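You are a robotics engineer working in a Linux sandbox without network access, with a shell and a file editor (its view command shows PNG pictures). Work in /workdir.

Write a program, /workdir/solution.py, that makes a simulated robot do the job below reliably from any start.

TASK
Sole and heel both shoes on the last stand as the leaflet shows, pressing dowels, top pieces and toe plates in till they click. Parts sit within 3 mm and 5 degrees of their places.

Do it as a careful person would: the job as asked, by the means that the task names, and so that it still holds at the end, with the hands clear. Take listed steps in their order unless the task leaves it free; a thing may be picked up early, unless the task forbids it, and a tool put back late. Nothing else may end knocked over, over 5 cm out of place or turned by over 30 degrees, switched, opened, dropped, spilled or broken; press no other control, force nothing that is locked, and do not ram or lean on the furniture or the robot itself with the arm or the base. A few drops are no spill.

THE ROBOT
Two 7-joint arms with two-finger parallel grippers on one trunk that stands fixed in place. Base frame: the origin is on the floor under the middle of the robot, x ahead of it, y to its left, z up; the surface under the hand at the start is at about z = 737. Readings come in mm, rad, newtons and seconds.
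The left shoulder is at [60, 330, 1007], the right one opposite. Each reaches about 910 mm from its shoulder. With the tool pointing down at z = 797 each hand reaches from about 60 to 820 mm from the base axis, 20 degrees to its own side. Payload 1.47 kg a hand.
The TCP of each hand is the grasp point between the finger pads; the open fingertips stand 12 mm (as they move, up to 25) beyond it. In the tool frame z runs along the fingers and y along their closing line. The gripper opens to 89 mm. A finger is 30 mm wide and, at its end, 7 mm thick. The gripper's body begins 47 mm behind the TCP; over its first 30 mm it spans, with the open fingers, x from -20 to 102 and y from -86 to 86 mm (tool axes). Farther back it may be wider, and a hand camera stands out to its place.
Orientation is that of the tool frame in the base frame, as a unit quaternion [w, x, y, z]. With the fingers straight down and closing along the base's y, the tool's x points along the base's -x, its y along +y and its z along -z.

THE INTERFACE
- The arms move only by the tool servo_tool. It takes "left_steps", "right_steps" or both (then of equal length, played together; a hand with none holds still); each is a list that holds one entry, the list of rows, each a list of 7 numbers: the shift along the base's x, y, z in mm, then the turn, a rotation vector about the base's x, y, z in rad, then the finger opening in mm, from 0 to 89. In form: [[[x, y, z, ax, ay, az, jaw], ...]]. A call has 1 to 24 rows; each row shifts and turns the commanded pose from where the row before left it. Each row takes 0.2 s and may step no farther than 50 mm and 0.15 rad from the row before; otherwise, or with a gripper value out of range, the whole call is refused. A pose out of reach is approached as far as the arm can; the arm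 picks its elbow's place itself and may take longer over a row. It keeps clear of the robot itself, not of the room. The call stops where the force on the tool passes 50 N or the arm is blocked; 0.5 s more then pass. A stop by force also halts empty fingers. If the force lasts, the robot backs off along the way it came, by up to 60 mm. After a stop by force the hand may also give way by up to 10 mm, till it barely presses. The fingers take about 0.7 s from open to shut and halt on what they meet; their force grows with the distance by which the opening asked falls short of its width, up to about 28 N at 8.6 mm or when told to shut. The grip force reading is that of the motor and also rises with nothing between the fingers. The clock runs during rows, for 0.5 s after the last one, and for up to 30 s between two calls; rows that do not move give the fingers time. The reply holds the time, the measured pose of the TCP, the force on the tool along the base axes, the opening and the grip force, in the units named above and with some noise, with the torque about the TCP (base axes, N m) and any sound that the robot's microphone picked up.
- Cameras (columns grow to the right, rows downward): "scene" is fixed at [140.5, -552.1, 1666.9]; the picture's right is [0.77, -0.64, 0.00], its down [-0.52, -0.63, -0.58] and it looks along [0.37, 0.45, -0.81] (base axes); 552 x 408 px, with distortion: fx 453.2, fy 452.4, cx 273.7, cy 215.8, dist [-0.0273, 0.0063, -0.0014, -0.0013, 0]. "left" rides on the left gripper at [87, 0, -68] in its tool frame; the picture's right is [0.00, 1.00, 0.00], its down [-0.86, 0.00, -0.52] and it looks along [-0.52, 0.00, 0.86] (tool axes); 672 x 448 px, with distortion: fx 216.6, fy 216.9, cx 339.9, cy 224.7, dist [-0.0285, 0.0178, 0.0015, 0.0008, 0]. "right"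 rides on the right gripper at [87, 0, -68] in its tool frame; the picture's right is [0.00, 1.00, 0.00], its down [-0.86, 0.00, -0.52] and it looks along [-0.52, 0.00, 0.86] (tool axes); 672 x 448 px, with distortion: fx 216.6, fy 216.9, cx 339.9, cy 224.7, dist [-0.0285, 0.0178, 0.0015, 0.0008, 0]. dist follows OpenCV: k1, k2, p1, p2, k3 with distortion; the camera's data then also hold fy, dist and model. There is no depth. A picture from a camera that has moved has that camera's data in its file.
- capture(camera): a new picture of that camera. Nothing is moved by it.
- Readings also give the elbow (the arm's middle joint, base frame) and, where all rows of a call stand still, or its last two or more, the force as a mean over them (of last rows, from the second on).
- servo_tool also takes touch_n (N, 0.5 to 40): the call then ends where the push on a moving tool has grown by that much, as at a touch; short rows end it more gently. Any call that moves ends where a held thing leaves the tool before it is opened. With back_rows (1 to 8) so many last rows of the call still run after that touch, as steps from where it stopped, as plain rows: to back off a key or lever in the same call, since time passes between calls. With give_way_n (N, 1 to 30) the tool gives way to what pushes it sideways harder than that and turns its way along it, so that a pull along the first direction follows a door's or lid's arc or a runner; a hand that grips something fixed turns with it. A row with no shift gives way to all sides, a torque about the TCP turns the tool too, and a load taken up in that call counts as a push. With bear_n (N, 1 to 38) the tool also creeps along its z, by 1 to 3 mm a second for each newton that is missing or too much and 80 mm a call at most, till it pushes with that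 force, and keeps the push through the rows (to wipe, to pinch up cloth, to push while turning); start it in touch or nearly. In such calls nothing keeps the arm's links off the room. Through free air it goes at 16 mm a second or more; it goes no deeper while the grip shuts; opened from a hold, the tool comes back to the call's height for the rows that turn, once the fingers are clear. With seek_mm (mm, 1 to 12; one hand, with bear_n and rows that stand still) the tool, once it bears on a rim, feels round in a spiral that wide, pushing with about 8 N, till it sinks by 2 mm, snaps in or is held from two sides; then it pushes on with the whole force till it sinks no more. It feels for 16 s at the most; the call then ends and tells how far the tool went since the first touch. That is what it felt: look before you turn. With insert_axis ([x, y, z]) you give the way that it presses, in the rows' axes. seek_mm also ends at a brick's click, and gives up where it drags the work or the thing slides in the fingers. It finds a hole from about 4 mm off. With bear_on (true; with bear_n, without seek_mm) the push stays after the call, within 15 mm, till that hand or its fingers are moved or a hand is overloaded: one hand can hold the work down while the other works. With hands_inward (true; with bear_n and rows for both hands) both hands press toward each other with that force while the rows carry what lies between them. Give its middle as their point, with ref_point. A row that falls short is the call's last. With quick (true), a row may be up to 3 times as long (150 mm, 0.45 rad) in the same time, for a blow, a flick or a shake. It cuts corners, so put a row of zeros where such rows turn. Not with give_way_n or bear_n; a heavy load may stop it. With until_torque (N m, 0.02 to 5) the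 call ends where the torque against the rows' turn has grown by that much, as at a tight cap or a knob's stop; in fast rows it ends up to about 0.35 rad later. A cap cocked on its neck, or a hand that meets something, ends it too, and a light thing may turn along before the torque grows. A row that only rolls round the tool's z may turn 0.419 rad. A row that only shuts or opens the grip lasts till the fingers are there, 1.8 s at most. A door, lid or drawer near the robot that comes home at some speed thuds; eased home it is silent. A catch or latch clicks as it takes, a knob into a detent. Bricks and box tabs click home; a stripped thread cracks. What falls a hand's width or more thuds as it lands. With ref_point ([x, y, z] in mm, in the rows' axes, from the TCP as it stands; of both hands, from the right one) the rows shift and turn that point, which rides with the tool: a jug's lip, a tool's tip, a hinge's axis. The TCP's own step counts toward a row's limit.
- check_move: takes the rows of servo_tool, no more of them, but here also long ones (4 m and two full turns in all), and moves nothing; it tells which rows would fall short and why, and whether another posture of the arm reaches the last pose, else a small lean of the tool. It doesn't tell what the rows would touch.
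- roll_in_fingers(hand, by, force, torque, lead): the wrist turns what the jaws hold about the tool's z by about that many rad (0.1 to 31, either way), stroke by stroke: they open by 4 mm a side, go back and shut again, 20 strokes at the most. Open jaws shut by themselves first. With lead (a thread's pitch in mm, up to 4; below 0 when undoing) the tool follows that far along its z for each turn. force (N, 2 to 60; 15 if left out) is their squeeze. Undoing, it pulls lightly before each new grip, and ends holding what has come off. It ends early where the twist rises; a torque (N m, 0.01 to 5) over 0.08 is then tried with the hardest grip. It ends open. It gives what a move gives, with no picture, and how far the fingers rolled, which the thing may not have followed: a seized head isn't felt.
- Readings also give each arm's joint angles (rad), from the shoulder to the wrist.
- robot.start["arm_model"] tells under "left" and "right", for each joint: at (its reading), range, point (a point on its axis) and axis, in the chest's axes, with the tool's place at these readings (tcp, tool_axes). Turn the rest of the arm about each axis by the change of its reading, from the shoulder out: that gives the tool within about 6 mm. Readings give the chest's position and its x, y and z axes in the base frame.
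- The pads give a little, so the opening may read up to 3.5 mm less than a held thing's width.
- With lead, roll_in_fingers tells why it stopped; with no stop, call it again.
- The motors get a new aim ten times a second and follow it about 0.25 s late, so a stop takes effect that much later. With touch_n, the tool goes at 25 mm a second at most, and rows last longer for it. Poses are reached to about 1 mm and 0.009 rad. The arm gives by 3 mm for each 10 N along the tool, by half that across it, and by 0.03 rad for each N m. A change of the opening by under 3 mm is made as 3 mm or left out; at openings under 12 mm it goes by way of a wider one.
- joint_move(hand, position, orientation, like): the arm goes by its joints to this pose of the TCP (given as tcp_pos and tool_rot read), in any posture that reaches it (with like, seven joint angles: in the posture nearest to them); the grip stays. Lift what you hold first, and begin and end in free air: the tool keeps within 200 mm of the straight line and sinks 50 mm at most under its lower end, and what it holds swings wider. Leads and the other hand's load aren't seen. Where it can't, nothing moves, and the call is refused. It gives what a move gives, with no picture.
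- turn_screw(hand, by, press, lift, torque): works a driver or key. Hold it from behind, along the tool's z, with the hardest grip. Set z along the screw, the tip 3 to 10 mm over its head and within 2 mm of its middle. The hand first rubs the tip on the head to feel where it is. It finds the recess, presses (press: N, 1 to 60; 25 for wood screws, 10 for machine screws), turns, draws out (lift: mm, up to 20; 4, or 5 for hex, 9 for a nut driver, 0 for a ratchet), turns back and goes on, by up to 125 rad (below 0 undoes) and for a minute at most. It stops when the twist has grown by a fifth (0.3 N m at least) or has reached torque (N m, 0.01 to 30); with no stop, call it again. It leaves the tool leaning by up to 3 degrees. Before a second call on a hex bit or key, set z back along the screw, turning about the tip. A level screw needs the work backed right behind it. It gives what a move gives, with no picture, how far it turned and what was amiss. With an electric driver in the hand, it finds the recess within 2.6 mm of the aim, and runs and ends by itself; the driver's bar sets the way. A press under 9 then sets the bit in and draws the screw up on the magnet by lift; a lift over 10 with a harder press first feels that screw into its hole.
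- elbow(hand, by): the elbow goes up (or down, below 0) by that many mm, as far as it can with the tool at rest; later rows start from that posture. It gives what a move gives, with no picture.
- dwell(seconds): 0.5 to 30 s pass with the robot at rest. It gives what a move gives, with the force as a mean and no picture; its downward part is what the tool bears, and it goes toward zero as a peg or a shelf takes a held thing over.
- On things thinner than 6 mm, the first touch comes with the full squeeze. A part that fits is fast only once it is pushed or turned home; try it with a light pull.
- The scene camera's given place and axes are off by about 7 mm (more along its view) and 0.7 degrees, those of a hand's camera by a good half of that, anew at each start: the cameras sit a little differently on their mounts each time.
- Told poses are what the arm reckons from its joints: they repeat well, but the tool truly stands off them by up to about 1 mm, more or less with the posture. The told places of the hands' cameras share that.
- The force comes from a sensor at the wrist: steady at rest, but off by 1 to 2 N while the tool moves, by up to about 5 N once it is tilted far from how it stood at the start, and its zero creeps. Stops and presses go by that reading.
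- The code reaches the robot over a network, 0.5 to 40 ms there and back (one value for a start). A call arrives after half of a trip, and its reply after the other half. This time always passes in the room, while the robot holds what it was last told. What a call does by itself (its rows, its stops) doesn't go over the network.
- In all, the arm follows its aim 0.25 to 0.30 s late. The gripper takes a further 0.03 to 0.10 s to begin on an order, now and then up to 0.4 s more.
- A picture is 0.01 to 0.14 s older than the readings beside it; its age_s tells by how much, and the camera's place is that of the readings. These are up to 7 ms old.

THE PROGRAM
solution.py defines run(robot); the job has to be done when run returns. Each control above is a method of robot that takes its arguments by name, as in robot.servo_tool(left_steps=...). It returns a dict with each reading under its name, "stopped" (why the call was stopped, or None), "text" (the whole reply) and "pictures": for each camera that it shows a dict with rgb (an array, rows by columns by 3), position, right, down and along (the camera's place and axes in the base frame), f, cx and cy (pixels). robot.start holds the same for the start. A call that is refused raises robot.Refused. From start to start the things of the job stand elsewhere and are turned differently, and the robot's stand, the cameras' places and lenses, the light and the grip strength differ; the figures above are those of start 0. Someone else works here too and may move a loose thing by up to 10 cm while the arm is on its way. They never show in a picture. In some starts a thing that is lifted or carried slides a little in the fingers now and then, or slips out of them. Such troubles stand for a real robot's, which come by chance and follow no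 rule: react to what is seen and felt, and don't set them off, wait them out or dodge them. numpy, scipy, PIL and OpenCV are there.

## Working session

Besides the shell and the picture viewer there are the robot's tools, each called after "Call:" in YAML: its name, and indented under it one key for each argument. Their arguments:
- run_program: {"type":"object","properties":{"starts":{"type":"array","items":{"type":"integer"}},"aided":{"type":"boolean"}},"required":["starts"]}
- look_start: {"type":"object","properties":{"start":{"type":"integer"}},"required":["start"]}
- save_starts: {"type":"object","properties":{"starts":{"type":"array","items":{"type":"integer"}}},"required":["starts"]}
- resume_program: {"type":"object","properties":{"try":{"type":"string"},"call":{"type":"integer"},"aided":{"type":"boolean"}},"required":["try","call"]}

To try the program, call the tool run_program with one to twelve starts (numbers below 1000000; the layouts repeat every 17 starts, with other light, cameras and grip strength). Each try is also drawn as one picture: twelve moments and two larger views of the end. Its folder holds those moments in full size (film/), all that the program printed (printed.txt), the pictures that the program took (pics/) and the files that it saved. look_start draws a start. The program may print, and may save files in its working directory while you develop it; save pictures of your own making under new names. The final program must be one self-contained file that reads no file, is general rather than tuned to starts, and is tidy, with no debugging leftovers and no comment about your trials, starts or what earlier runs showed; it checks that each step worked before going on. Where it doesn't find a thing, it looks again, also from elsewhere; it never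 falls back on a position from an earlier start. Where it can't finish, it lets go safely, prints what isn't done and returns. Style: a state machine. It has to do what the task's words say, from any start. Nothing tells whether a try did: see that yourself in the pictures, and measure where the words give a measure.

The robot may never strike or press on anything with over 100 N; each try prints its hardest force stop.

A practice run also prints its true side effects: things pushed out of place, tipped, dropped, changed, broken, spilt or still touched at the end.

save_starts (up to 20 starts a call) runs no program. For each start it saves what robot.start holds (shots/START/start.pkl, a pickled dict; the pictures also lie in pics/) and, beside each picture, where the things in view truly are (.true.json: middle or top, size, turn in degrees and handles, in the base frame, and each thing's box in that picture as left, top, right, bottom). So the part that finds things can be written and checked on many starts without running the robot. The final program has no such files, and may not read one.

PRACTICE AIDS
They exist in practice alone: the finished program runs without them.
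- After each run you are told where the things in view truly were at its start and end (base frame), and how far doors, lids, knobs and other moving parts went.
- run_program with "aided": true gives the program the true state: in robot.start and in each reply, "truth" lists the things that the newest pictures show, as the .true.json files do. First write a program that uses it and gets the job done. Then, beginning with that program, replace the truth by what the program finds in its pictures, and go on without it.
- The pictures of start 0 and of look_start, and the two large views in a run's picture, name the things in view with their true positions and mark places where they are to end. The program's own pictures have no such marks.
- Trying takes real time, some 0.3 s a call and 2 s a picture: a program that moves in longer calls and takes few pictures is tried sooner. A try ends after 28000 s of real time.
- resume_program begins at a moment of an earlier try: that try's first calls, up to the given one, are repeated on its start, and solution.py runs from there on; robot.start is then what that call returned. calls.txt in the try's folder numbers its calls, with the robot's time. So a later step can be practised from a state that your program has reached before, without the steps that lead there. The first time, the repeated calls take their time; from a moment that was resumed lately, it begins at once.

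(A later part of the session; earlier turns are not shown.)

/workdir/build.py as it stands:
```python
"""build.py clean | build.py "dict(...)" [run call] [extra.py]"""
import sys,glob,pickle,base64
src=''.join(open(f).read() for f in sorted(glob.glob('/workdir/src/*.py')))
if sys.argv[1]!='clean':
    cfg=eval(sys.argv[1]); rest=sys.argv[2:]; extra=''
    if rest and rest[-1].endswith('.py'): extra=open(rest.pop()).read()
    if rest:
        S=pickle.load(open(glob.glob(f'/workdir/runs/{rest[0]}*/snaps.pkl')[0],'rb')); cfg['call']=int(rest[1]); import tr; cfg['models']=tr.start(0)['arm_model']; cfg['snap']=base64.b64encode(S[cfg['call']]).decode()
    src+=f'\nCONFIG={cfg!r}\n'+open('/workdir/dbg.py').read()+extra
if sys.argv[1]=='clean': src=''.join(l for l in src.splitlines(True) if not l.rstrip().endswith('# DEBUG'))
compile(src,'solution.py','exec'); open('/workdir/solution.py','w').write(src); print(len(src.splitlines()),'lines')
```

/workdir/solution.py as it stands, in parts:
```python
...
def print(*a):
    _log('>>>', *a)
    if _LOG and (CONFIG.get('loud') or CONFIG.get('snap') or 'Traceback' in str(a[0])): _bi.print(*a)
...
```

```bash
cd /workdir && sed -n 331,660p src/f_job.py
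```

```text
        if not self.steps:
            return self.finish
        if self.unsurveyed:
            return self.survey
        if any(arm.stand is None for arm in self.arms.values()):
            return self.calibrate
        if self.step.shape in self.missing() and self.next_lookout():
            return self.search
        return self.plan if self.loose(self.step.shape) else self.give_up

    def search(self):
        point, eye = self.next_lookout()
        self.visited.append(eye)
        self.use(min(self.arms.values(), key=lambda arm: norm(eye - arm.shoulder)))
        views = self.scan(point, norm(eye - point), unit(eye - point))
        if views:
            self.unsurveyed = [side for side in list(self.bench.mats) if self.bench.note_mat(side, views)]
            if self.unsurveyed:
                raise Setback("a mat has been moved")
            self.bench.note_parts(self.missing(), views, point, 200, strayed=True)
        return self.find

    def plan(self):
        """Choose a part, where to bring it and how to hold it."""
        shape, bench = self.step.shape, self.bench
        parts = self.loose(shape)
        parts = [part for part in parts if part.centre[2] > bench.level + 80] or parts
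        best, self.hold = np.inf, None
        for part in parts:
            for detour, errand, holds in self.errands(part):
                for hold in holds if detour < best else []:
                    cost = detour + hold.cost + 40 * self.times_failed(hold)
                    if cost < best:
                        best, self.hold, self.errand = cost, hold, errand
                if best < detour + 110:
                    break
        if self.hold is None:
            for part in parts:
                bench.loose.remove(part)
                bench.leads.insert(0, Lead(shape, part.centre, 150))
            raise Setback(f"there is no way to take the {shape.name}")
        self.part.pose = self.hold.pick
        self.place = self.step.place @ inverse(self.entry) @ self.hold.put
        self.use(self.hold.arm)
        return self.approach

    def approach(self):
        """Look at the part from beside its grip and from just over it."""
        arm, hold, part = self.arm, self.hold, self.part
        obstacles, beside = self.bench.obstacles(part), lookout(hold, self.bench.obstacles())
        if beside is None:
            views = self.scan(part.centre, 170, open_side(part.centre, obstacles)) or [self.look()]
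        else:
            self.travel(beside, hold.opening)
            views = [arm.look(obstacles)]
        seen = fit(part.shape, views, part.pose, [5, 5, 2, 1, 1, 8], 5)
        if seen.quality > 0.6:
            part.pose = shifted(seen.pose, max((hold.pick - seen.pose)[2, 3], 0) * UP)
            planned, real = (room_to_grip(arm, pose @ hold.tool, hold.grip, hold.opening, obstacles)
                             for pose in (hold.pick, part.pose))
            if real < min(planned - 1.5, -2):
                self.hold = None
                raise Setback(f"the {part.shape.name} has less room than it seemed to")
            self.travel(standoff(hold, seen.pose, obstacles), hold.opening, step=14)
            closer = fit_resting(part.shape, views + [arm.look(obstacles)], seen.pose, 3)
            seen = seen if seen.quality > 0.8 and 0.55 < closer.quality < seen.quality - 0.17 else closer
        if seen.quality <= 0.6:
            self.lose_part()
            raise Setback(f"the {part.shape.name} is not where it was")
        part.pose = seen.pose
        if angle_between(seen.pose[:3, 2], hold.pick[:3, 2]) > 20:
            self.hold = None
            raise Setback(f"the {part.shape.name} does not lie as it seemed to")
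        self.hold, self.target, self.presses = hold._replace(pick=seen.pose), self.shoe @ self.place, 0
        return {"slide": self.slide, "press": self.inspect}.get(self.errand, self.grasp)

    def grasp(self):
        arm, hold = self.arm, self.hold
        if arm.settle(hold.pick @ hold.tool, touch_n=5) and arm.miss(hold.pick @ hold.tool) > 0.6 * hold.grip.bite:
            arm.draw_back(10)
            raise Setback("the fingers do not get round the part")
        self.held = inverse(arm.tool) @ hold.pick
        self.held[1, 3] = inverse(hold.tool)[1, 3]
        arm.ease_jaw(max(hold.grip.width - 12, 0))
        if not hold.grip.at:              # the tips go deeper as they follow a part that turns between them
            arm.move([arm.aim @ frame(z=tip_reach(max(arm.opening, 18)) - tip_reach(18))], step=2)
            arm.ease_jaw(0)
        if self.holding():
            arm.move(way_to_lift(arm, self.part, self.bench), step=8)
        if not self.holding():
            raise Setback("the grip has missed")
        return self.carry

    def slide(self):
        """Push the part along the bench with shut fingers; its mat may be dragged along."""
        hold, part = self.hold, self.part
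        way = (part.shape.centre(hold.put) - part.centre) * [1, 1, 0]
        self.shove(hold.pick @ hold.tool, way)
        part.pose = shifted(part.pose, way)
        self.unsurveyed = [side for side, mat in self.bench.mats.items()
                           if norm(mat[:3, 3] - part.centre) < 220 + part.shape.radius]
        return self.start_afresh

    def carry(self):
        if self.errand != "insert":
            return self.set_down
        over = shifted(self.shoe @ self.place, (self.step.entry + 16) * self.normal)
        self.travel(self.arm.within_reach(over @ inverse(self.held)))
        return self.align

    def set_down(self):
        self.lay_down(self.hold.put)
        return self.start_afresh

    def start_afresh(self):
        if self.part.shape is self.step.shape:
            self.lose_part()
        self.hold = None
        return self.recover

    def align(self):
        """See how the part sits in the fingers and where its place is, in one picture."""
        arm, shape = self.arm, self.part.shape
        view = self.look()
        if not self.holding():
            raise Setback(f"the {shape.name} has left the fingers")
        if shape is not DOWEL:
            squash = min(arm.opening / self.hold.grip.width, 1) if shape is TOP_PIECE else 1
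            seen = fit_held(shape, view, arm.tool, self.held, self.hold.grip.bite, squash)
            if seen.quality < 0.5:
                raise Setback(f"the {shape.name} sits badly in the fingers")
            if shape.apart(seen.pose, self.held) > 1.2: print("slid", (arm.tool @ (seen.pose - self.held))[:3] @ np.r_[shape.middle, 1], turn_vector(seen.pose @ inverse(self.held)))  # DEBUG
            self.held = seen.pose
        self.target = self.seen_shoe(view, arm.tool @ self.held) @ self.place
        return self.insert

    def insert(self):
        """Lower the part into its place; feel round for the hole where it stays on the rim."""
        arm, step, normal = self.arm, self.step, self.normal
        goal = self.target @ inverse(self.held)

        def short():
            return (arm.tool - goal)[:3, 3] @ normal

        def stuck():
            return self.pegged and short() > 3 and self.holding()

        self.link.clicks = 0
        arm.settle(shifted(goal, (step.entry + 2.5) * normal), touch_n=6)
        arm.move([shifted(goal, (step.entry - 5) * normal)], step=1, touch_n=4)
        inward = -arm.outward(goal) * (step.shape is DOWEL)       # a tight fit makes the arm give outward
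        for _ in range(2):
            if stuck():
                arm.move([shifted(goal, (short() - 3) * normal + 0.8 * inward),
                          shifted(goal, -3 * normal + 2 * inward)], step=2, touch_n=8)
        if stuck() and short() < step.entry - 2 and step.shape is TOE_PLATE:
            goal = self.shoe @ self.place @ inverse(self.held)    # the pin draws the sole's toe along
            arm.move([shifted(goal, (short() + 1) * normal), shifted(goal, -3 * normal)], step=1, touch_n=8)
            print("drawn", round(short(), 1))  # DEBUG
        if stuck() and short() < step.entry - 2:
            print("wiggle", round(short(), 1))  # DEBUG
            arm.bear(11)
            arm.bear(1)
        if stuck() and short() > step.entry - 6:
            print("seek", round(short(), 1))  # DEBUG
            reach = 5 if short() > step.entry - 2 else 2
            arm.move([], rest=3, bear_n=10, seek_mm=reach, insert_axis=(-normal).tolist())
            arm.bear(1)
        print("short", self.part.shape.name, round(short(), 1))  # DEBUG
        if not self.holding() or short() > (0.75 * step.entry if self.pegged else step.entry + 4):
            arm.draw_back(step.entry + 10)
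            raise Setback(f"the {step.shape.name} does not go in")
        return self.release

    def release(self):
        part = self.part
        self.let_go()
        if part.shape is not DOWEL:
            return self.inspect
        if self.hold.grip is not DOWEL.grips[0]:
            part.pose = self.target
            holds = ways_to_hold(takes_by(DOWEL.grips[:1], [self.arm], part), part, self.bench.fixtures(), [part.pose])
            self.hold = min(holds, key=lambda hold: hold.cost, default=self.hold)
            self.target = DOWEL.twin_near(self.target, self.hold.put)
        return self.press

    def inspect(self):
        """See where the part has come to lie; one that lies far off is taken up again."""
        part, shape = self.part, self.part.shape
        if shape is TOE_PLATE:
            views = self.scan(part.centre, 150) or [self.look()]
            seen = surest(fit(shape, views, self.target @ frame(z=1, yaw=yaw), [2, 2, 2, 0.3, 0.3, 10], 4)
                          for yaw in (0, -15, 15))
        elif self.pegged:
            views = [self.look()]
            seen = fit(shape, views, self.target, [3, 3, 2, 0.3, 0.3, 4], 5)
        else:
            views = [self.look()]
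            seen = surest(fit(shape, views, self.target @ frame(*shift), [3, 3, 1, 3, 3, 4], 5)
                          for shift in ((0, 0, 0), (4, 0, 2), (-4, 0, 2), (0, 4, 2), (0, -4, 2)))
        self.target = shape.twin_near(self.seen_shoe(views[-1], seen.pose) @ self.step.place, seen.pose)
        print("seen", round(seen.quality, 2), shape.centre(seen.pose) - shape.centre(self.target), turn_vector(seen.pose @ inverse(self.target)))  # DEBUG
        if seen.quality < (0.78 - 0.04 * len(self.failures) if shape is TOE_PLATE else 0.5) and not self.link.clicks:
            self.lose_part()
            raise Setback(f"the {shape.name} is not in its place")
        part.pose = seen.pose
        askew = abs(yaw_of(inverse(self.target) @ seen.pose))
        if shape is TOE_PLATE and askew > 2.0 + 0.3 * len(self.failures):
            self.hold = None
            raise Setback(f"the {shape.name} sits askew")
        off = norm((part.centre - shape.centre(self.target))[:2])
        return self.nudge if off > 2.5 - 0.7 * self.presses and not self.pegged else self.press

    def nudge(self):
        """Push a part that rides on the rim of its pocket in, by its raised edge."""
        arm, shape = self.arm, self.part.shape
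        off = (self.part.centre - shape.centre(self.target)) * [1, 1, 0]
        way, raised = -unit(off), Part(shape, self.target @ frame(z=self.step.entry))
        holds = ways_to_hold(pushes([arm], raised, way), raised, self.bench.fixtures(), [raised.pose])
        for hold in sorted(holds, key=lambda hold: hold.cost + 0.3 * arm.miss(hold.pick @ hold.tool))[:1]:
            behind = shifted(hold.pick @ hold.tool, off - 2 * way)
            print("nudge", off, round(hold.cost), round(180 - tilt_of(behind)))  # DEBUG
            self.travel(arm.within_reach(shifted(behind, 15 * UP)), 0.0)
            self.shove(behind, 7.5 * way - off)
        return self.press

    def press(self):
        """Press the part home with the fingertips, and feel how high it stands."""
        arm, part, hold, clicks = self.arm, self.part, self.hold, self.step.clicks
        spread = 0.0 if clicks else max(hold.grip.width - 18, 0)
        on_top = hold.grip._replace(width=spread, bite=0.1)
        home = self.target @ tool_on(part.shape, on_top, hold.manner._replace(roll=0))

        def height():
            return (arm.tool - home)[:3, 3] @ self.normal

        if height() < 8:
            arm.draw_back(14 - height())
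        arm.jaw = spread
        if arm.miss(home) > 35 or norm(turn_vector(home @ inverse(arm.tool))) > 15:
            self.travel(arm.within_reach(shifted(home, 18 * UP)))
        arm.move([shifted(home, 14 * UP)], rest=4)
        arm.aim = blend(arm.aim, arm.tool, 0.8)
        arm.move([shifted(home, -6 * UP)], step=2, touch_n=4)
        felt = height()
        print("before", round(height(), 1))  # DEBUG
        absent, cocked = felt < -2, part.shape is DOWEL and felt > 8.5
        if clicks and not (absent or cocked):
            arm.push_till_click()
            if arm.load: print("pressed", self.link.clicks, arm.load, round(height(), 1))  # DEBUG
        seated = self.link.clicks and height() < 2.2 if clicks else not absent and felt < 1.2 + 0.15 * self.presses
        if not (clicks or seated or absent):
            arm.rub(self.target @ inverse(part.pose) @ arm.tool, 3 + 3 * self.presses)
            print("rubbed", round(height(), 1))  # DEBUG
        arm.draw_back(14)
        if seated:
            self.pressed += [(arm, home)] if clicks and part.shape is not DOWEL else []
            return self.next_step
        self.presses += 1
        if absent:
            self.lose_part()
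        if absent or cocked or self.presses > (2 if clicks else 3):
            raise Setback(f"the {part.shape.name} does not go home")
        arm.jaw = hold.opening
        arm.move([arm.within_reach(shifted(home, 22 * UP))], rest=3)
        return self.press if part.shape is DOWEL else self.inspect

    def next_step(self):
        self.part.pose = self.shoe @ self.step.place
        self.bench.loose.remove(self.part)
        self.bench.fitted.append(self.part)
        self.steps.pop(0)
        self.hold, self.failures, self.visited = None, [], []
        return self.find

    def press_again(self):
        """Something has been heard to pop out: press once more on each outer part that had clicked."""
        for arm, home in self.pressed:
            self.use(arm)
            self.travel(arm.within_reach(shifted(home, 18 * UP)), 0.0)
            self.link.clicks = 0
            arm.move([shifted(home, 14 * UP), shifted(home, -6 * UP)], step=2, touch_n=4)
            print("again", round((arm.tool - home)[2, 3], 1))  # DEBUG
            arm.push_till_click()
            arm.draw_back(14)
        self.link.pops = 0
        return self.find

    def recover(self):
        """Go on from where a setback has left things."""
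        self.failures.append(self.hold)
        if len(self.failures) > MOST_SETBACKS:
            return self.give_up
        if self.holding():
            if sum(other is self.hold for other in self.failures) > 1:
                self.hold, self.errand = self.hold._replace(put=self.hold.pick), "set down"
            return self.carry
        if self.held is not None:
            self.let_go()
            self.lose_part()
        self.hold = None
        return self.find if self.bench else self.find_stand

    def give_up(self):
        undone = [f"{step.shape.name} ({step.side} shoe)" for step in self.steps]
        print("Not done:", ", ".join(undone + ["a part that has popped out"] * bool(self.link.pops)))
        if self.holding():
            with contextlib.suppress(Setback):
                self.lay_down(self.hold.pick)
        if self.holding():
            with contextlib.suppress(Setback):
                self.arm.aim = self.arm.tool
                self.arm.move([shifted(self.arm.tool, -200 * UP)], step=4, touch_n=4)
                self.let_go()
        return self.finish

    def finish(self):
        with contextlib.suppress(Setback):
            if self.arm:
                self.travel(self.arm.rest)
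        return None


def run(robot):
    job = Job(robot)
    job.run(job.find_stand)
```

```bash
cd /workdir && cat t85.py && timeout 550 python3 t85.py 2>&1 | tail -40
```

```text
from off import *
from multiprocessing import Pool
import re
def one(run):
    L=open(rd(run)+'/log.txt').read(); out=[]
    for k in (18,19):
        call=int(re.search(rf'== find .{k}.*call (\d+)',L)[1]); job=snap(run,call); b=job.bench
        b.loose=[]; ball=job.shoe@frame(160,0,RISE+5); heel=job.shoe@frame(16,0,32); arms=job.arms.values(); obs=b.obstacles(); row=[]
        stops=None
        for yaw in range(0,360,45):
            part=Part(TOE_PLATE,TOE_PLATE.lying(ball,yaw,180))
            stops=stops or stopovers(arms,part,obs,job.entry,[ball,heel])
            H=list(ways_to_hold(takes_by(TOE_PLATE.grips+END_GRIPS[TOE_PLATE],arms,part),part,obs,stops))
            h=min(H,key=lambda h:h.cost,default=None)
            row.append(f'{h.arm.side[0]}{h.cost:.0f}w{h.grip.width:.0f}' if h else '-')
        out.append(f'{run} {job.step.side[0]} x{b.stand[0,3]:.0f} '+' '.join(f'{r:>8}' for r in row))
    return '\n'.join(out)
with Pool(6) as p:
    for o in p.map(one,['056/78','056/79','056/80','056/83','056/77','056/91']): say(o)
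056/78 r x527        -        -  l150w40  r157w40  l154w40  l150w40  r156w40        -
056/78 l x527        -        -  l125w40  l140w40  r176w40  l129w40  r181w40        -
056/79 r x340  r141w40  r142w40  r142w40  r143w40  r150w40  l169w40  r141w40  r141w40
056/79 l x340        -  l144w40  l144w40  r151w40  r151w40  l146w40  l145w40  r151w40
056/80 r x382  r128w40  r129w40  r130w40  r130w40  l182w40        -  r125w40  r125w40
056/80 l x382        -  l163w40  r151w40  r147w40  r158w40  l169w40  r148w40  r147w40
056/83 r x376        -  l150w40  l150w40  r160w40  l159w40  l150w40  l151w40  r157w40
056/83 l x376  l158w40  l132w40  l132w40        -  r184w40  l138w40  l142w40  l154w40
056/77 r x474        -        -  l158w40  r150w40  r153w40  l155w40  r149w40  r198w40
056/77 l x474        -        -  l140w40  l159w40  r174w40  l141w40  l162w40        -
056/91 r x545        -        -  l146w40  r218w40  l153w40  l146w40  r162w40        -
056/91 l x545        -        -  l126w40  l139w40  r183w40  l129w40        -        -
```

```bash
cd /workdir && cp -r src src_v12 && python3 build.py clean && grep -n -i -E "debug|truth|open\(|pickle|imwrite|CONFIG|trial|start [0-9]" solution.py; awk 'length>120' solution.py | wc -l; python3 - <<'E'
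import ast,re,collections
s=open('/workdir/solution.py').read(); t=ast.parse(s)
words=collections.Counter(re.findall(r'[A-Za-z_]\w*',s))
names=set()
for n in ast.walk(t):
    if isinstance(n,(ast.FunctionDef,ast.ClassDef)): names.add(n.name)
    if isinstance(n,ast.Name) and isinstance(n.ctx,ast.Store): names.add(n.id)
    if isinstance(n,ast.Attribute) and isinstance(n.ctx,ast.Store): names.add(n.attr)
    if isinstance(n,ast.alias): names.add((n.asname or n.name).split('.')[0])
    if isinstance(n,ast.arg): names.add(n.arg)
print([n for n in names if words[n]<2])
# unused locals / args per function
for f in ast.walk(t):
    if isinstance(f,ast.FunctionDef):
        st={n.id for n in ast.walk(f) if isinstance(n,ast.Name) and isinstance(n.ctx,ast.Store)}|{a.arg for a in f.args.args}
        ld={n.id for n in ast.walk(f) if isinstance(n,ast.Name) and isinstance(n.ctx,ast.Load)}
        u=st-ld-{'self','_'}
        if u: print(f.name,u)
E
```

```text
2295 lines
0
[]
```

Call:
run_program:
  starts: [86,87,88,89,90,92,93,94,95,96,97,98]

```text
start 86: the program ran to its end; ended at 1125 s after 559 calls; force stops 2, the hardest at 54 N; side effects: none; picture: runs/058_start86/film.png
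truly, at the start (base frame, mm): steel shank middle [345.0, -327.0, 751.0], turned 2.0 degrees; cork filler middle [410.0, -261.0, 751.0], turned 2.0 degrees; leather sole middle [402.0, -75.0, 760.0], turned 2.0 degrees; dark heel lift middle [304.0, -178.0, 753.0], turned 2.0 degrees; pale heel lift middle [504.0, -172.0, 753.0], turned 2.0 degrees; dark heel lift middle [404.0, -175.0, 753.0], turned 2.0 degrees; steel shank middle [390.0, 509.0, 751.0], turned 4.0 degrees; cork filler middle [461.0, 451.0, 751.0], turned 4.0 degrees; leather sole middle [668.0, 162.0, 737.0], turned 52.0 degrees; dark heel lift middle [364.0, 357.0, 753.0], turned 4.0 degrees; pale heel lift middle [563.0, 371.0, 753.0], turned 4.0 degrees; dark heel lift middle [464.0, 364.0, 753.0], turned 4.0 degrees; heel dowel middle [437.0, -322.0, 761.0], turned 2.0 degrees; heel dowel middle [482.0, -320.0, 761.0], turned 2.0 degrees; rubber top piece middle [307.0, -266.0, 754.0], turned 2.0 degrees; toe plate middle [361.0, -417.0, 740.0], turned -152.0 degrees
truly, at the end (base frame, mm): leather sole middle [422.0, 26.0, 866.0], turned 3.0 degrees; dark heel lift middle [329.0, 142.0, 876.0], turned 3.0 degrees; pale heel lift middle [334.0, 22.0, 870.0], turned 3.0 degrees; dark heel lift middle [334.0, 22.0, 864.0], turned 3.0 degrees; leather sole middle [416.0, 146.0, 866.0], turned 3.0 degrees; dark heel lift middle [334.0, 22.0, 876.0], turned 3.0 degrees; pale heel lift middle [328.0, 142.0, 870.0], turned 3.0 degrees; dark heel lift middle [328.0, 142.0, 864.0], turned 3.0 degrees; rubber top piece middle [334.0, 22.0, 883.0], turned 3.0 degrees; rubber top piece middle [328.0, 142.0, 883.0], turned 3.0 degrees; toe plate middle [530.0, 28.0, 872.0], turned 4.0 degrees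; wax tin middle [315.0, -534.0, 745.0], turned -87.0 degrees; parts board middle [464.0, 372.0, 748.0], turned -86.0 degrees; cream jar middle [359.0, -612.0, 756.0], turned -87.0 degrees; dauber middle [312.0, -670.0, 771.0], turned -87.0 degrees; orange flannel middle [527.0, -611.0, 747.0], its own corners [[557.0, -620.0, 732.0], [532.0, -710.0, 732.0], [588.0, -686.0, 737.0], [446.0, -589.0, 732.0]], 31% lying open
Setback: the toe plate is not where it was

start 87: the program ran to its end; ended at 1094 s after 532 calls; force stops 1, the hardest at 50 N; side effects: none; picture: runs/058_start87/film.png
truly, at the start (base frame, mm): steel shank middle [447.0, -523.0, 765.0], turned 8.0 degrees; cork filler middle [505.0, -451.0, 765.0], turned 8.0 degrees; leather sole middle [477.0, -266.0, 773.0], turned 8.0 degrees; dark heel lift middle [390.0, -379.0, 766.0], turned 8.0 degrees; pale heel lift middle [588.0, -351.0, 766.0], turned 8.0 degrees; dark heel lift middle [489.0, -365.0, 766.0], turned 8.0 degrees; steel shank middle [416.0, 408.0, 765.0], turned 10.0 degrees; cork filler middle [493.0, 358.0, 765.0], turned 10.0 degrees; leather sole middle [524.0, 174.0, 773.0], turned 10.0 degrees; dark heel lift middle [406.0, 254.0, 766.0], turned 10.0 degrees; pale heel lift middle [603.0, 289.0, 766.0], turned 10.0 degrees; dark heel lift middle [505.0, 272.0, 766.0], turned 10.0 degrees; heel dowel middle [538.0, -508.0, 774.0], turned 8.0 degrees; heel dowel middle [583.0, -502.0, 774.0], turned 8.0 degrees; rubber top piece middle [403.0, -466.0, 768.0], turned 8.0 degrees; toe plate middle [633.0, -524.0, 751.0], turned -65.0 degrees
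truly, at the end (base frame, mm): leather sole middle [501.0, -104.0, 879.0], turned 2.0 degrees; dark heel lift middle [413.0, -107.0, 889.0], turned 2.0 degrees; pale heel lift middle [414.0, -106.0, 883.0], turned 2.0 degrees; dark heel lift middle [414.0, -106.0, 877.0], turned 2.0 degrees; leather sole middle [498.0, 16.0, 879.0], turned 1.0 degrees; dark heel lift middle [411.0, 14.0, 889.0], turned 1.0 degrees; pale heel lift middle [410.0, 13.0, 883.0], turned 1.0 degrees; dark heel lift middle [410.0, 14.0, 877.0], turned 1.0 degrees; rubber top piece middle [413.0, -106.0, 897.0], turned 1.0 degrees; toe plate middle [610.0, -105.0, 886.0], turned 2.0 degrees; rubber top piece middle [410.0, 14.0, 897.0], turned 1.0 degrees; toe plate middle [606.0, 23.0, 886.0], turned 2.0 degrees; parts board middle [492.0, -373.0, 762.0], turned -82.0 degrees; parts board middle [505.0, 280.0, 762.0], turned -80.0 degrees; wax tin middle [382.0, -662.0, 759.0], turned -88.0 degrees; cream jar middle [424.0, -741.0, 769.0], turned -88.0 degrees

start 88: the program ran to its end; ended at 1136 s after 572 calls; force stops 2, the hardest at 50 N; side effects: none; picture: runs/058_start88/film.png
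truly, at the start (base frame, mm): steel shank middle [497.0, -411.0, 750.0], turned 8.0 degrees; cork filler middle [555.0, -340.0, 750.0], turned 8.0 degrees; leather sole middle [527.0, -155.0, 758.0], turned 8.0 degrees; dark heel lift middle [441.0, -268.0, 751.0], turned 8.0 degrees; pale heel lift middle [639.0, -240.0, 751.0], turned 8.0 degrees; dark heel lift middle [540.0, -254.0, 751.0], turned 8.0 degrees; steel shank middle [419.0, 462.0, 750.0], turned 20.0 degrees; cork filler middle [504.0, 426.0, 750.0], turned 20.0 degrees; leather sole middle [567.0, 250.0, 758.0], turned 20.0 degrees; dark heel lift middle [437.0, 309.0, 751.0], turned 20.0 degrees; pale heel lift middle [625.0, 378.0, 751.0], turned 20.0 degrees; dark heel lift middle [531.0, 343.0, 751.0], turned 20.0 degrees; heel dowel middle [589.0, -397.0, 759.0], turned 8.0 degrees; heel dowel middle [633.0, -390.0, 759.0], turned 8.0 degrees; rubber top piece middle [453.0, -355.0, 753.0], turned 8.0 degrees; toe plate middle [444.0, -495.0, 738.0], turned 111.0 degrees
truly, at the end (base frame, mm): leather sole middle [511.0, -34.0, 865.0], turned 7.0 degrees; dark heel lift middle [424.0, -45.0, 875.0], turned 7.0 degrees; pale heel lift middle [423.0, -45.0, 869.0], turned 7.0 degrees; dark heel lift middle [423.0, -45.0, 863.0], turned 7.0 degrees; leather sole middle [497.0, 84.0, 865.0], turned 7.0 degrees; dark heel lift middle [409.0, 75.0, 875.0], turned 7.0 degrees; pale heel lift middle [409.0, 74.0, 869.0], turned 7.0 degrees; dark heel lift middle [409.0, 74.0, 863.0], turned 7.0 degrees; rubber top piece middle [423.0, -45.0, 882.0], turned 8.0 degrees; toe plate middle [619.0, -26.0, 871.0], turned 7.0 degrees; rubber top piece middle [409.0, 74.0, 882.0], turned 7.0 degrees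; toe plate middle [604.0, 101.0, 871.0], turned 6.0 degrees; wax tin middle [441.0, -602.0, 744.0], turned -83.0 degrees; parts board middle [529.0, 351.0, 747.0], turned -70.0 degrees; cream jar middle [490.0, -677.0, 754.0], turned -83.0 degrees; parts board middle [542.0, -262.0, 747.0], turned -82.0 degrees
Setback: the toe plate sits askew

start 89: the program ran to its end; ended at 1025 s after 520 calls; force stops 0; side effects: none; picture: runs/058_start89/film.png
truly, at the start (base frame, mm): steel shank middle [409.0, -442.0, 751.0], turned -7.0 degrees; cork filler middle [484.0, -387.0, 751.0], turned -7.0 degrees; leather sole middle [503.0, -201.0, 759.0], turned -7.0 degrees; dark heel lift middle [391.0, -289.0, 752.0], turned -7.0 degrees; pale heel lift middle [590.0, -312.0, 752.0], turned -7.0 degrees; dark heel lift middle [490.0, -301.0, 752.0], turned -7.0 degrees; steel shank middle [511.0, 400.0, 751.0], turned -18.0 degrees; cork filler middle [556.0, 320.0, 751.0], turned -18.0 degrees; leather sole middle [497.0, 142.0, 759.0], turned -18.0 degrees; dark heel lift middle [431.0, 268.0, 752.0], turned -18.0 degrees; pale heel lift middle [621.0, 208.0, 752.0], turned -18.0 degrees; dark heel lift middle [526.0, 238.0, 752.0], turned -18.0 degrees; heel dowel middle [501.0, -451.0, 760.0], turned -7.0 degrees; heel dowel middle [546.0, -456.0, 760.0], turned -7.0 degrees; rubber top piece middle [381.0, -376.0, 754.0], turned -7.0 degrees; toe plate middle [423.0, -528.0, 739.0], turned -116.0 degrees
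truly, at the end (base frame, mm): leather sole middle [506.0, -85.0, 865.0], turned 2.0 degrees; dark heel lift middle [418.0, -88.0, 875.0], turned 2.0 degrees; pale heel lift middle [418.0, -88.0, 869.0], turned 2.0 degrees; dark heel lift middle [418.0, -88.0, 863.0], turned 1.0 degrees; leather sole middle [502.0, 34.0, 865.0], turned 2.0 degrees; dark heel lift middle [414.0, 32.0, 875.0], turned 2.0 degrees; pale heel lift middle [414.0, 32.0, 869.0], turned 2.0 degrees; dark heel lift middle [414.0, 32.0, 863.0], turned 2.0 degrees; rubber top piece middle [418.0, -88.0, 883.0], turned 3.0 degrees; toe plate middle [614.0, -86.0, 871.0], turned 2.0 degrees; rubber top piece middle [415.0, 32.0, 883.0], turned 2.0 degrees; toe plate middle [611.0, 42.0, 871.0], turned 2.0 degrees; parts board middle [491.0, -309.0, 748.0], turned -97.0 degrees; wax tin middle [386.0, -644.0, 745.0], turned -88.0 degrees; parts board middle [530.0, 245.0, 748.0], turned -108.0 degrees; cream jar middle [428.0, -723.0, 755.0], turned -88.0 degrees

start 90: the program ran to its end; ended at 2039 s after 838 calls; force stops 1, the hardest at 59 N; side effects: none; picture: runs/058_start90/film.png
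truly, at the start (base frame, mm): steel shank middle [484.0, -445.0, 764.0], turned 5.0 degrees; cork filler middle [545.0, -377.0, 764.0], turned 5.0 degrees; leather sole middle [526.0, -191.0, 772.0], turned 5.0 degrees; dark heel lift middle [435.0, -299.0, 765.0], turned 5.0 degrees; pale heel lift middle [634.0, -282.0, 765.0], turned 5.0 degrees; dark heel lift middle [534.0, -290.0, 765.0], turned 5.0 degrees; steel shank middle [564.0, 448.0, 764.0], turned -10.0 degrees; cork filler middle [619.0, 373.0, 764.0], turned -10.0 degrees; leather sole middle [749.0, 155.0, 765.0], turned -179.0 degrees; dark heel lift middle [502.0, 307.0, 765.0], turned -10.0 degrees; pale heel lift middle [699.0, 271.0, 765.0], turned -10.0 degrees; dark heel lift middle [600.0, 289.0, 765.0], turned -10.0 degrees; heel dowel middle [576.0, -435.0, 773.0], turned 5.0 degrees; heel dowel middle [621.0, -431.0, 773.0], turned 5.0 degrees; rubber top piece middle [442.0, -387.0, 766.0], turned 5.0 degrees; toe plate middle [542.0, -504.0, 752.0], turned 148.0 degrees
truly, at the end (base frame, mm): 
Setback: the toe plate is not where it was
Setback: there is no way to take the toe plate
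Setback: there is no way to take the toe plate
Setback: there is no way to take the toe plate
Setback: there is no way to take the toe plate
Setback: there is no way to take the toe plate
Not done: toe plate (left shoe)

start 92: the program ran to its end; ended at 1162 s after 556 calls; force stops 2, the hardest at 53 N; side effects: none; picture: runs/058_start92/film.png
truly, at the start (base frame, mm): steel shank middle [382.0, -426.0, 767.0], turned 0.0 degrees; cork filler middle [449.0, -363.0, 767.0], turned 0.0 degrees; leather sole middle [446.0, -176.0, 775.0], turned 0.0 degrees; dark heel lift middle [346.0, -276.0, 768.0], turned 0.0 degrees; pale heel lift middle [546.0, -275.0, 768.0], turned 0.0 degrees; dark heel lift middle [446.0, -276.0, 768.0], turned 0.0 degrees; steel shank middle [454.0, 428.0, 767.0], turned -4.0 degrees; cork filler middle [517.0, 361.0, 767.0], turned -4.0 degrees; leather sole middle [502.0, 174.0, 775.0], turned -4.0 degrees; dark heel lift middle [408.0, 281.0, 768.0], turned -4.0 degrees; pale heel lift middle [607.0, 268.0, 768.0], turned -4.0 degrees; dark heel lift middle [508.0, 274.0, 768.0], turned -4.0 degrees; heel dowel middle [475.0, -424.0, 776.0], turned 0.0 degrees; heel dowel middle [520.0, -423.0, 776.0], turned 0.0 degrees; rubber top piece middle [346.0, -364.0, 769.0], turned 0.0 degrees; toe plate middle [608.0, -221.0, 755.0], turned 23.0 degrees
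truly, at the end (base frame, mm): leather sole middle [461.0, -46.0, 881.0], turned 3.0 degrees; dark heel lift middle [373.0, -51.0, 891.0], turned 3.0 degrees; pale heel lift middle [373.0, -51.0, 885.0], turned 3.0 degrees; dark heel lift middle [373.0, -51.0, 879.0], turned 3.0 degrees; leather sole middle [455.0, 73.0, 881.0], turned 3.0 degrees; dark heel lift middle [367.0, 69.0, 891.0], turned 3.0 degrees; pale heel lift middle [367.0, 69.0, 885.0], turned 3.0 degrees; dark heel lift middle [367.0, 69.0, 879.0], turned 3.0 degrees; rubber top piece middle [373.0, -51.0, 899.0], turned 2.0 degrees; toe plate middle [569.0, -46.0, 887.0], turned 4.0 degrees; rubber top piece middle [367.0, 69.0, 899.0], turned 2.0 degrees; toe plate middle [563.0, 82.0, 887.0], turned 3.0 degrees; wax tin middle [352.0, -608.0, 760.0], turned -87.0 degrees; parts board middle [447.0, -284.0, 763.0], turned -90.0 degrees; parts board middle [509.0, 282.0, 763.0], turned -94.0 degrees; cream jar middle [396.0, -686.0, 771.0], turned -87.0 degrees
Setback: the dowel does not go home

start 93: the program ran to its end; ended at 1283 s after 637 calls; force stops 0; side effects: none; picture: runs/058_start93/film.png
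truly, at the start (base frame, mm): steel shank middle [563.0, -386.0, 762.0], turned -2.0 degrees; cork filler middle [633.0, -326.0, 762.0], turned -2.0 degrees; leather sole middle [637.0, -138.0, 770.0], turned -2.0 degrees; dark heel lift middle [533.0, -235.0, 763.0], turned -2.0 degrees; pale heel lift middle [732.0, -242.0, 763.0], turned -2.0 degrees; dark heel lift middle [632.0, -239.0, 763.0], turned -2.0 degrees; steel shank middle [473.0, 486.0, 762.0], turned 15.0 degrees; cork filler middle [555.0, 443.0, 762.0], turned 15.0 degrees; leather sole middle [792.0, 203.0, 747.0], turned 77.0 degrees; dark heel lift middle [478.0, 332.0, 763.0], turned 15.0 degrees; pale heel lift middle [671.0, 384.0, 763.0], turned 15.0 degrees; dark heel lift middle [574.0, 358.0, 763.0], turned 15.0 degrees; heel dowel middle [656.0, -387.0, 771.0], turned -2.0 degrees; heel dowel middle [701.0, -389.0, 771.0], turned -2.0 degrees; rubber top piece middle [529.0, -323.0, 764.0], turned -2.0 degrees; toe plate middle [769.0, -348.0, 759.0], turned -140.0 degrees
truly, at the end (base frame, mm): leather sole middle [613.0, 19.0, 876.0], turned 6.0 degrees; dark heel lift middle [525.0, 10.0, 886.0], turned 6.0 degrees; pale heel lift middle [525.0, 10.0, 880.0], turned 6.0 degrees; dark heel lift middle [514.0, 129.0, 886.0], turned 5.0 degrees; leather sole middle [601.0, 138.0, 876.0], turned 5.0 degrees; dark heel lift middle [525.0, 10.0, 874.0], turned 6.0 degrees; pale heel lift middle [514.0, 130.0, 880.0], turned 5.0 degrees; dark heel lift middle [514.0, 130.0, 874.0], turned 5.0 degrees; rubber top piece middle [525.0, 10.0, 894.0], turned 7.0 degrees; toe plate middle [709.0, 152.0, 882.0], turned 6.0 degrees; rubber top piece middle [514.0, 129.0, 894.0], turned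 5.0 degrees; toe plate middle [721.0, 25.0, 882.0], turned 5.0 degrees; wax tin middle [531.0, -547.0, 755.0], turned -85.0 degrees; parts board middle [573.0, 366.0, 758.0], turned -75.0 degrees; cream jar middle [579.0, -623.0, 766.0], turned -85.0 degrees; dauber middle [534.0, -682.0, 781.0], turned -85.0 degrees
Setback: stopped in row 6 (right hand): the held thing left the tool; the commanded pose is now the measured one
Setback: the hand has met something

start 94: the program ran to its end; ended at 1346 s after 647 calls; force stops 1, the hardest at 50 N; side effects: none; picture: runs/058_start94/film.png
truly, at the start (base frame, mm): steel shank middle [457.0, -362.0, 764.0], turned -7.0 degrees; cork filler middle [532.0, -308.0, 764.0], turned -7.0 degrees; leather sole middle [553.0, -122.0, 772.0], turned -7.0 degrees; dark heel lift middle [440.0, -209.0, 765.0], turned -7.0 degrees; pale heel lift middle [638.0, -234.0, 765.0], turned -7.0 degrees; dark heel lift middle [539.0, -221.0, 765.0], turned -7.0 degrees; steel shank middle [675.0, 456.0, 764.0], turned -23.0 degrees; cork filler middle [712.0, 372.0, 764.0], turned -23.0 degrees; leather sole middle [637.0, 201.0, 772.0], turned -23.0 degrees; dark heel lift middle [583.0, 332.0, 765.0], turned -23.0 degrees; pale heel lift middle [767.0, 254.0, 765.0], turned -23.0 degrees; dark heel lift middle [675.0, 293.0, 765.0], turned -23.0 degrees; heel dowel middle [549.0, -372.0, 773.0], turned -7.0 degrees; heel dowel middle [594.0, -377.0, 773.0], turned -7.0 degrees; rubber top piece middle [429.0, -296.0, 766.0], turned -7.0 degrees; toe plate middle [546.0, -466.0, 752.0], turned -5.0 degrees
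truly, at the end (base frame, mm): leather sole middle [570.0, -17.0, 878.0], turned -5.0 degrees; dark heel lift middle [483.0, -10.0, 888.0], turned -5.0 degrees; pale heel lift middle [483.0, -10.0, 882.0], turned -5.0 degrees; dark heel lift middle [483.0, -10.0, 876.0], turned -5.0 degrees; leather sole middle [580.0, 103.0, 878.0], turned -5.0 degrees; dark heel lift middle [492.0, 110.0, 888.0], turned -5.0 degrees; pale heel lift middle [492.0, 110.0, 882.0], turned -5.0 degrees; dark heel lift middle [492.0, 110.0, 876.0], turned -5.0 degrees; rubber top piece middle [483.0, -10.0, 896.0], turned -6.0 degrees; toe plate middle [689.0, 98.0, 884.0], turned -4.0 degrees; rubber top piece middle [492.0, 110.0, 896.0], turned -5.0 degrees; toe plate middle [678.0, -29.0, 884.0], turned -5.0 degrees; wax tin middle [391.0, -559.0, 758.0], turned -95.0 degrees; cream jar middle [425.0, -642.0, 768.0], turned -95.0 degrees; dauber middle [370.0, -693.0, 783.0], turned -95.0 degrees; parts board middle [539.0, -229.0, 761.0], turned -97.0 degrees
Setback: the toe plate is not where it was
Setback: stopped in row 5 (right hand): the held thing left the tool; the commanded pose is now the measured one

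start 95: the program ran to its end; ended at 2772 s after 1266 calls; force stops 2, the hardest at 60 N; side effects: none; picture: runs/058_start95/film.png
truly, at the start (base frame, mm): steel shank middle [585.0, -346.0, 755.0], turned 6.0 degrees; cork filler middle [646.0, -276.0, 755.0], turned 6.0 degrees; leather sole middle [625.0, -90.0, 763.0], turned 6.0 degrees; dark heel lift middle [534.0, -200.0, 756.0], turned 6.0 degrees; pale heel lift middle [733.0, -180.0, 756.0], turned 6.0 degrees; dark heel lift middle [634.0, -190.0, 756.0], turned 6.0 degrees; steel shank middle [531.0, 525.0, 755.0], turned 14.0 degrees; cork filler middle [612.0, 480.0, 755.0], turned 14.0 degrees; leather sole middle [656.0, 298.0, 763.0], turned 14.0 degrees; dark heel lift middle [533.0, 371.0, 756.0], turned 14.0 degrees; pale heel lift middle [727.0, 420.0, 756.0], turned 14.0 degrees; dark heel lift middle [630.0, 395.0, 756.0], turned 14.0 degrees; heel dowel middle [677.0, -335.0, 764.0], turned 6.0 degrees; heel dowel middle [722.0, -330.0, 764.0], turned 6.0 degrees; rubber top piece middle [543.0, -287.0, 758.0], turned 6.0 degrees; toe plate middle [633.0, -397.0, 743.0], turned -17.0 degrees
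truly, at the end (base frame, mm): steel shank middle [618.0, 27.0, 864.0], turned 5.0 degrees; cork filler middle [694.0, 33.0, 872.0], turned 5.0 degrees; leather sole middle [625.0, -90.0, 763.0], turned 6.0 degrees; dark heel lift middle [534.0, -200.0, 756.0], turned 6.0 degrees; pale heel lift middle [733.0, -180.0, 756.0], turned 6.0 degrees; dark heel lift middle [634.0, -190.0, 756.0], turned 6.0 degrees; steel shank middle [608.0, 147.0, 865.0], turned 6.0 degrees; cork filler middle [684.0, 153.0, 872.0], turned 5.0 degrees; leather sole middle [656.0, 298.0, 763.0], turned 14.0 degrees; dark heel lift middle [533.0, 371.0, 756.0], turned 14.0 degrees; pale heel lift middle [727.0, 420.0, 756.0], turned 14.0 degrees; dark heel lift middle [630.0, 395.0, 756.0], turned 14.0 degrees; heel dowel middle [535.0, 6.0, 863.0], turned -55.0 degrees; heel dowel middle [532.0, 20.0, 866.0], turned 46.0 degrees; rubber top piece middle [543.0, -287.0, 758.0], turned 6.0 degrees; toe plate middle [633.0, -397.0, 743.0], turned -17.0 degrees
Setback: the cork filler does not go in
Setback: the dowel does not go home
Setback: the dowel does not go in
Setback: the dowel does not go home
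Not done: dowel (left shoe), sole (left shoe), sole (right shoe), dark lift (right shoe), dark lift (left shoe), pale lift (left shoe), pale lift (right shoe), dark lift (right shoe), dark lift (left shoe), top piece (left shoe), top piece (right shoe), toe plate (right shoe), toe plate (left shoe)

start 96: the program ran to its end; ended at 1163 s after 608 calls; force stops 2, the hardest at 58 N; side effects: none; picture: runs/058_start96/film.png
truly, at the start (base frame, mm): steel shank middle [347.0, -461.0, 769.0], turned -2.0 degrees; cork filler middle [416.0, -400.0, 769.0], turned -2.0 degrees; leather sole middle [419.0, -213.0, 777.0], turned -2.0 degrees; dark heel lift middle [315.0, -310.0, 770.0], turned -2.0 degrees; pale heel lift middle [515.0, -316.0, 770.0], turned -2.0 degrees; dark heel lift middle [415.0, -313.0, 770.0], turned -2.0 degrees; steel shank middle [537.0, 383.0, 769.0], turned -11.0 degrees; cork filler middle [591.0, 309.0, 769.0], turned -11.0 degrees; leather sole middle [553.0, 126.0, 777.0], turned -11.0 degrees; dark heel lift middle [473.0, 243.0, 770.0], turned -11.0 degrees; pale heel lift middle [669.0, 205.0, 770.0], turned -11.0 degrees; dark heel lift middle [571.0, 224.0, 770.0], turned -11.0 degrees; heel dowel middle [439.0, -462.0, 778.0], turned -2.0 degrees; heel dowel middle [484.0, -463.0, 778.0], turned -2.0 degrees; rubber top piece middle [312.0, -398.0, 771.0], turned -2.0 degrees; toe plate middle [580.0, -249.0, 757.0], turned 140.0 degrees
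truly, at the end (base frame, mm): leather sole middle [439.0, -93.0, 883.0], turned -3.0 degrees; dark heel lift middle [358.0, 32.0, 893.0], turned -3.0 degrees; pale heel lift middle [351.0, -88.0, 887.0], turned -3.0 degrees; dark heel lift middle [351.0, -88.0, 881.0], turned -3.0 degrees; leather sole middle [446.0, 27.0, 883.0], turned -3.0 degrees; dark heel lift middle [359.0, 32.0, 881.0], turned -3.0 degrees; pale heel lift middle [359.0, 32.0, 887.0], turned -3.0 degrees; dark heel lift middle [352.0, -88.0, 893.0], turned -3.0 degrees; rubber top piece middle [351.0, -88.0, 901.0], turned -4.0 degrees; toe plate middle [547.0, -104.0, 889.0], turned -4.0 degrees; rubber top piece middle [358.0, 32.0, 901.0], turned -3.0 degrees; toe plate middle [555.0, 24.0, 889.0], turned -4.0 degrees; parts board middle [416.0, -321.0, 765.0], turned -92.0 degrees; wax tin middle [272.0, -639.0, 762.0], turned -93.0 degrees; cream jar middle [307.0, -722.0, 773.0], turned -93.0 degrees; leaflet middle [711.0, -384.0, 881.0], turned -95.0 degrees
Setback: stopped in row 6 (left hand): the held thing left the tool; the commanded pose is now the measured one

start 97: the program ran to its end; ended at 1077 s after 556 calls; force stops 1, the hardest at 61 N; side effects: none; picture: runs/058_start97/film.png
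truly, at the start (base frame, mm): steel shank middle [358.0, -574.0, 758.0], turned -2.0 degrees; cork filler middle [428.0, -514.0, 758.0], turned -2.0 degrees; leather sole middle [434.0, -327.0, 766.0], turned -2.0 degrees; dark heel lift middle [328.0, -423.0, 759.0], turned -2.0 degrees; pale heel lift middle [528.0, -431.0, 759.0], turned -2.0 degrees; dark heel lift middle [428.0, -427.0, 759.0], turned -2.0 degrees; steel shank middle [474.0, 323.0, 758.0], turned -6.0 degrees; cork filler middle [534.0, 253.0, 758.0], turned -6.0 degrees; leather sole middle [512.0, 68.0, 766.0], turned -6.0 degrees; dark heel lift middle [422.0, 178.0, 759.0], turned -6.0 degrees; pale heel lift middle [621.0, 157.0, 759.0], turned -6.0 degrees; dark heel lift middle [521.0, 168.0, 759.0], turned -6.0 degrees; heel dowel middle [451.0, -576.0, 767.0], turned -2.0 degrees; heel dowel middle [496.0, -578.0, 767.0], turned -2.0 degrees; rubber top piece middle [325.0, -511.0, 760.0], turned -2.0 degrees; toe plate middle [474.0, -635.0, 746.0], turned -30.0 degrees
truly, at the end (base frame, mm): leather sole middle [479.0, -179.0, 872.0], turned -4.0 degrees; dark heel lift middle [391.0, -173.0, 882.0], turned -4.0 degrees; pale heel lift middle [391.0, -174.0, 876.0], turned -4.0 degrees; dark heel lift middle [391.0, -173.0, 870.0], turned -3.0 degrees; leather sole middle [487.0, -59.0, 872.0], turned -4.0 degrees; dark heel lift middle [399.0, -53.0, 882.0], turned -4.0 degrees; pale heel lift middle [399.0, -54.0, 876.0], turned -4.0 degrees; dark heel lift middle [398.0, -53.0, 870.0], turned -4.0 degrees; rubber top piece middle [391.0, -173.0, 890.0], turned -4.0 degrees; toe plate middle [587.0, -190.0, 878.0], turned -3.0 degrees; rubber top piece middle [399.0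, -53.0, 890.0], turned -3.0 degrees; toe plate middle [595.0, -62.0, 878.0], turned -3.0 degrees; parts board middle [429.0, -435.0, 755.0], turned -92.0 degrees; wax tin middle [308.0, -724.0, 752.0], turned -94.0 degrees; leaflet middle [722.0, -445.0, 871.0], turned -100.0 degrees; parts board middle [523.0, 175.0, 755.0], turned -96.0 degrees

start 98: the program ran to its end; ended at 1066 s after 541 calls; force stops 1, the hardest at 54 N; side effects: none; picture: runs/058_start98/film.png
truly, at the start (base frame, mm): steel shank middle [462.0, -400.0, 750.0], turned 2.0 degrees; cork filler middle [527.0, -334.0, 750.0], turned 2.0 degrees; leather sole middle [517.0, -147.0, 758.0], turned 2.0 degrees; dark heel lift middle [420.0, -251.0, 751.0], turned 2.0 degrees; pale heel lift middle [620.0, -243.0, 751.0], turned 2.0 degrees; dark heel lift middle [520.0, -247.0, 751.0], turned 2.0 degrees; steel shank middle [475.0, 431.0, 750.0], turned -1.0 degrees; cork filler middle [542.0, 367.0, 750.0], turned -1.0 degrees; leather sole middle [536.0, 180.0, 758.0], turned -1.0 degrees; dark heel lift middle [436.0, 282.0, 751.0], turned -1.0 degrees; pale heel lift middle [636.0, 278.0, 751.0], turned -1.0 degrees; dark heel lift middle [536.0, 280.0, 751.0], turned -1.0 degrees; heel dowel middle [554.0, -394.0, 759.0], turned 2.0 degrees; heel dowel middle [599.0, -392.0, 759.0], turned 2.0 degrees; rubber top piece middle [423.0, -339.0, 752.0], turned 2.0 degrees; toe plate middle [567.0, -466.0, 738.0], turned 97.0 degrees
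truly, at the end (base frame, mm): leather sole middle [535.0, -42.0, 864.0], turned 0.0 degrees; dark heel lift middle [446.0, -43.0, 874.0], turned 0.0 degrees; pale heel lift middle [446.0, -43.0, 868.0], turned 0.0 degrees; dark heel lift middle [446.0, -43.0, 862.0], turned 0.0 degrees; leather sole middle [533.0, 77.0, 864.0], turned 1.0 degrees; dark heel lift middle [446.0, 77.0, 874.0], turned 1.0 degrees; pale heel lift middle [445.0, 77.0, 868.0], turned 1.0 degrees; dark heel lift middle [445.0, 77.0, 862.0], turned 1.0 degrees; rubber top piece middle [446.0, -43.0, 882.0], turned 1.0 degrees; toe plate middle [643.0, -45.0, 870.0], turned 0.0 degrees; rubber top piece middle [445.0, 77.0, 882.0], turned 1.0 degrees; toe plate middle [642.0, 83.0, 870.0], turned 2.0 degrees; wax tin middle [404.0, -598.0, 744.0], turned -89.0 degrees; parts board middle [538.0, 288.0, 747.0], turned -91.0 degrees; cream jar middle [445.0, -678.0, 754.0], turned -89.0 degrees; parts board middle [521.0, -255.0, 747.0], turned -88.0 degrees
```

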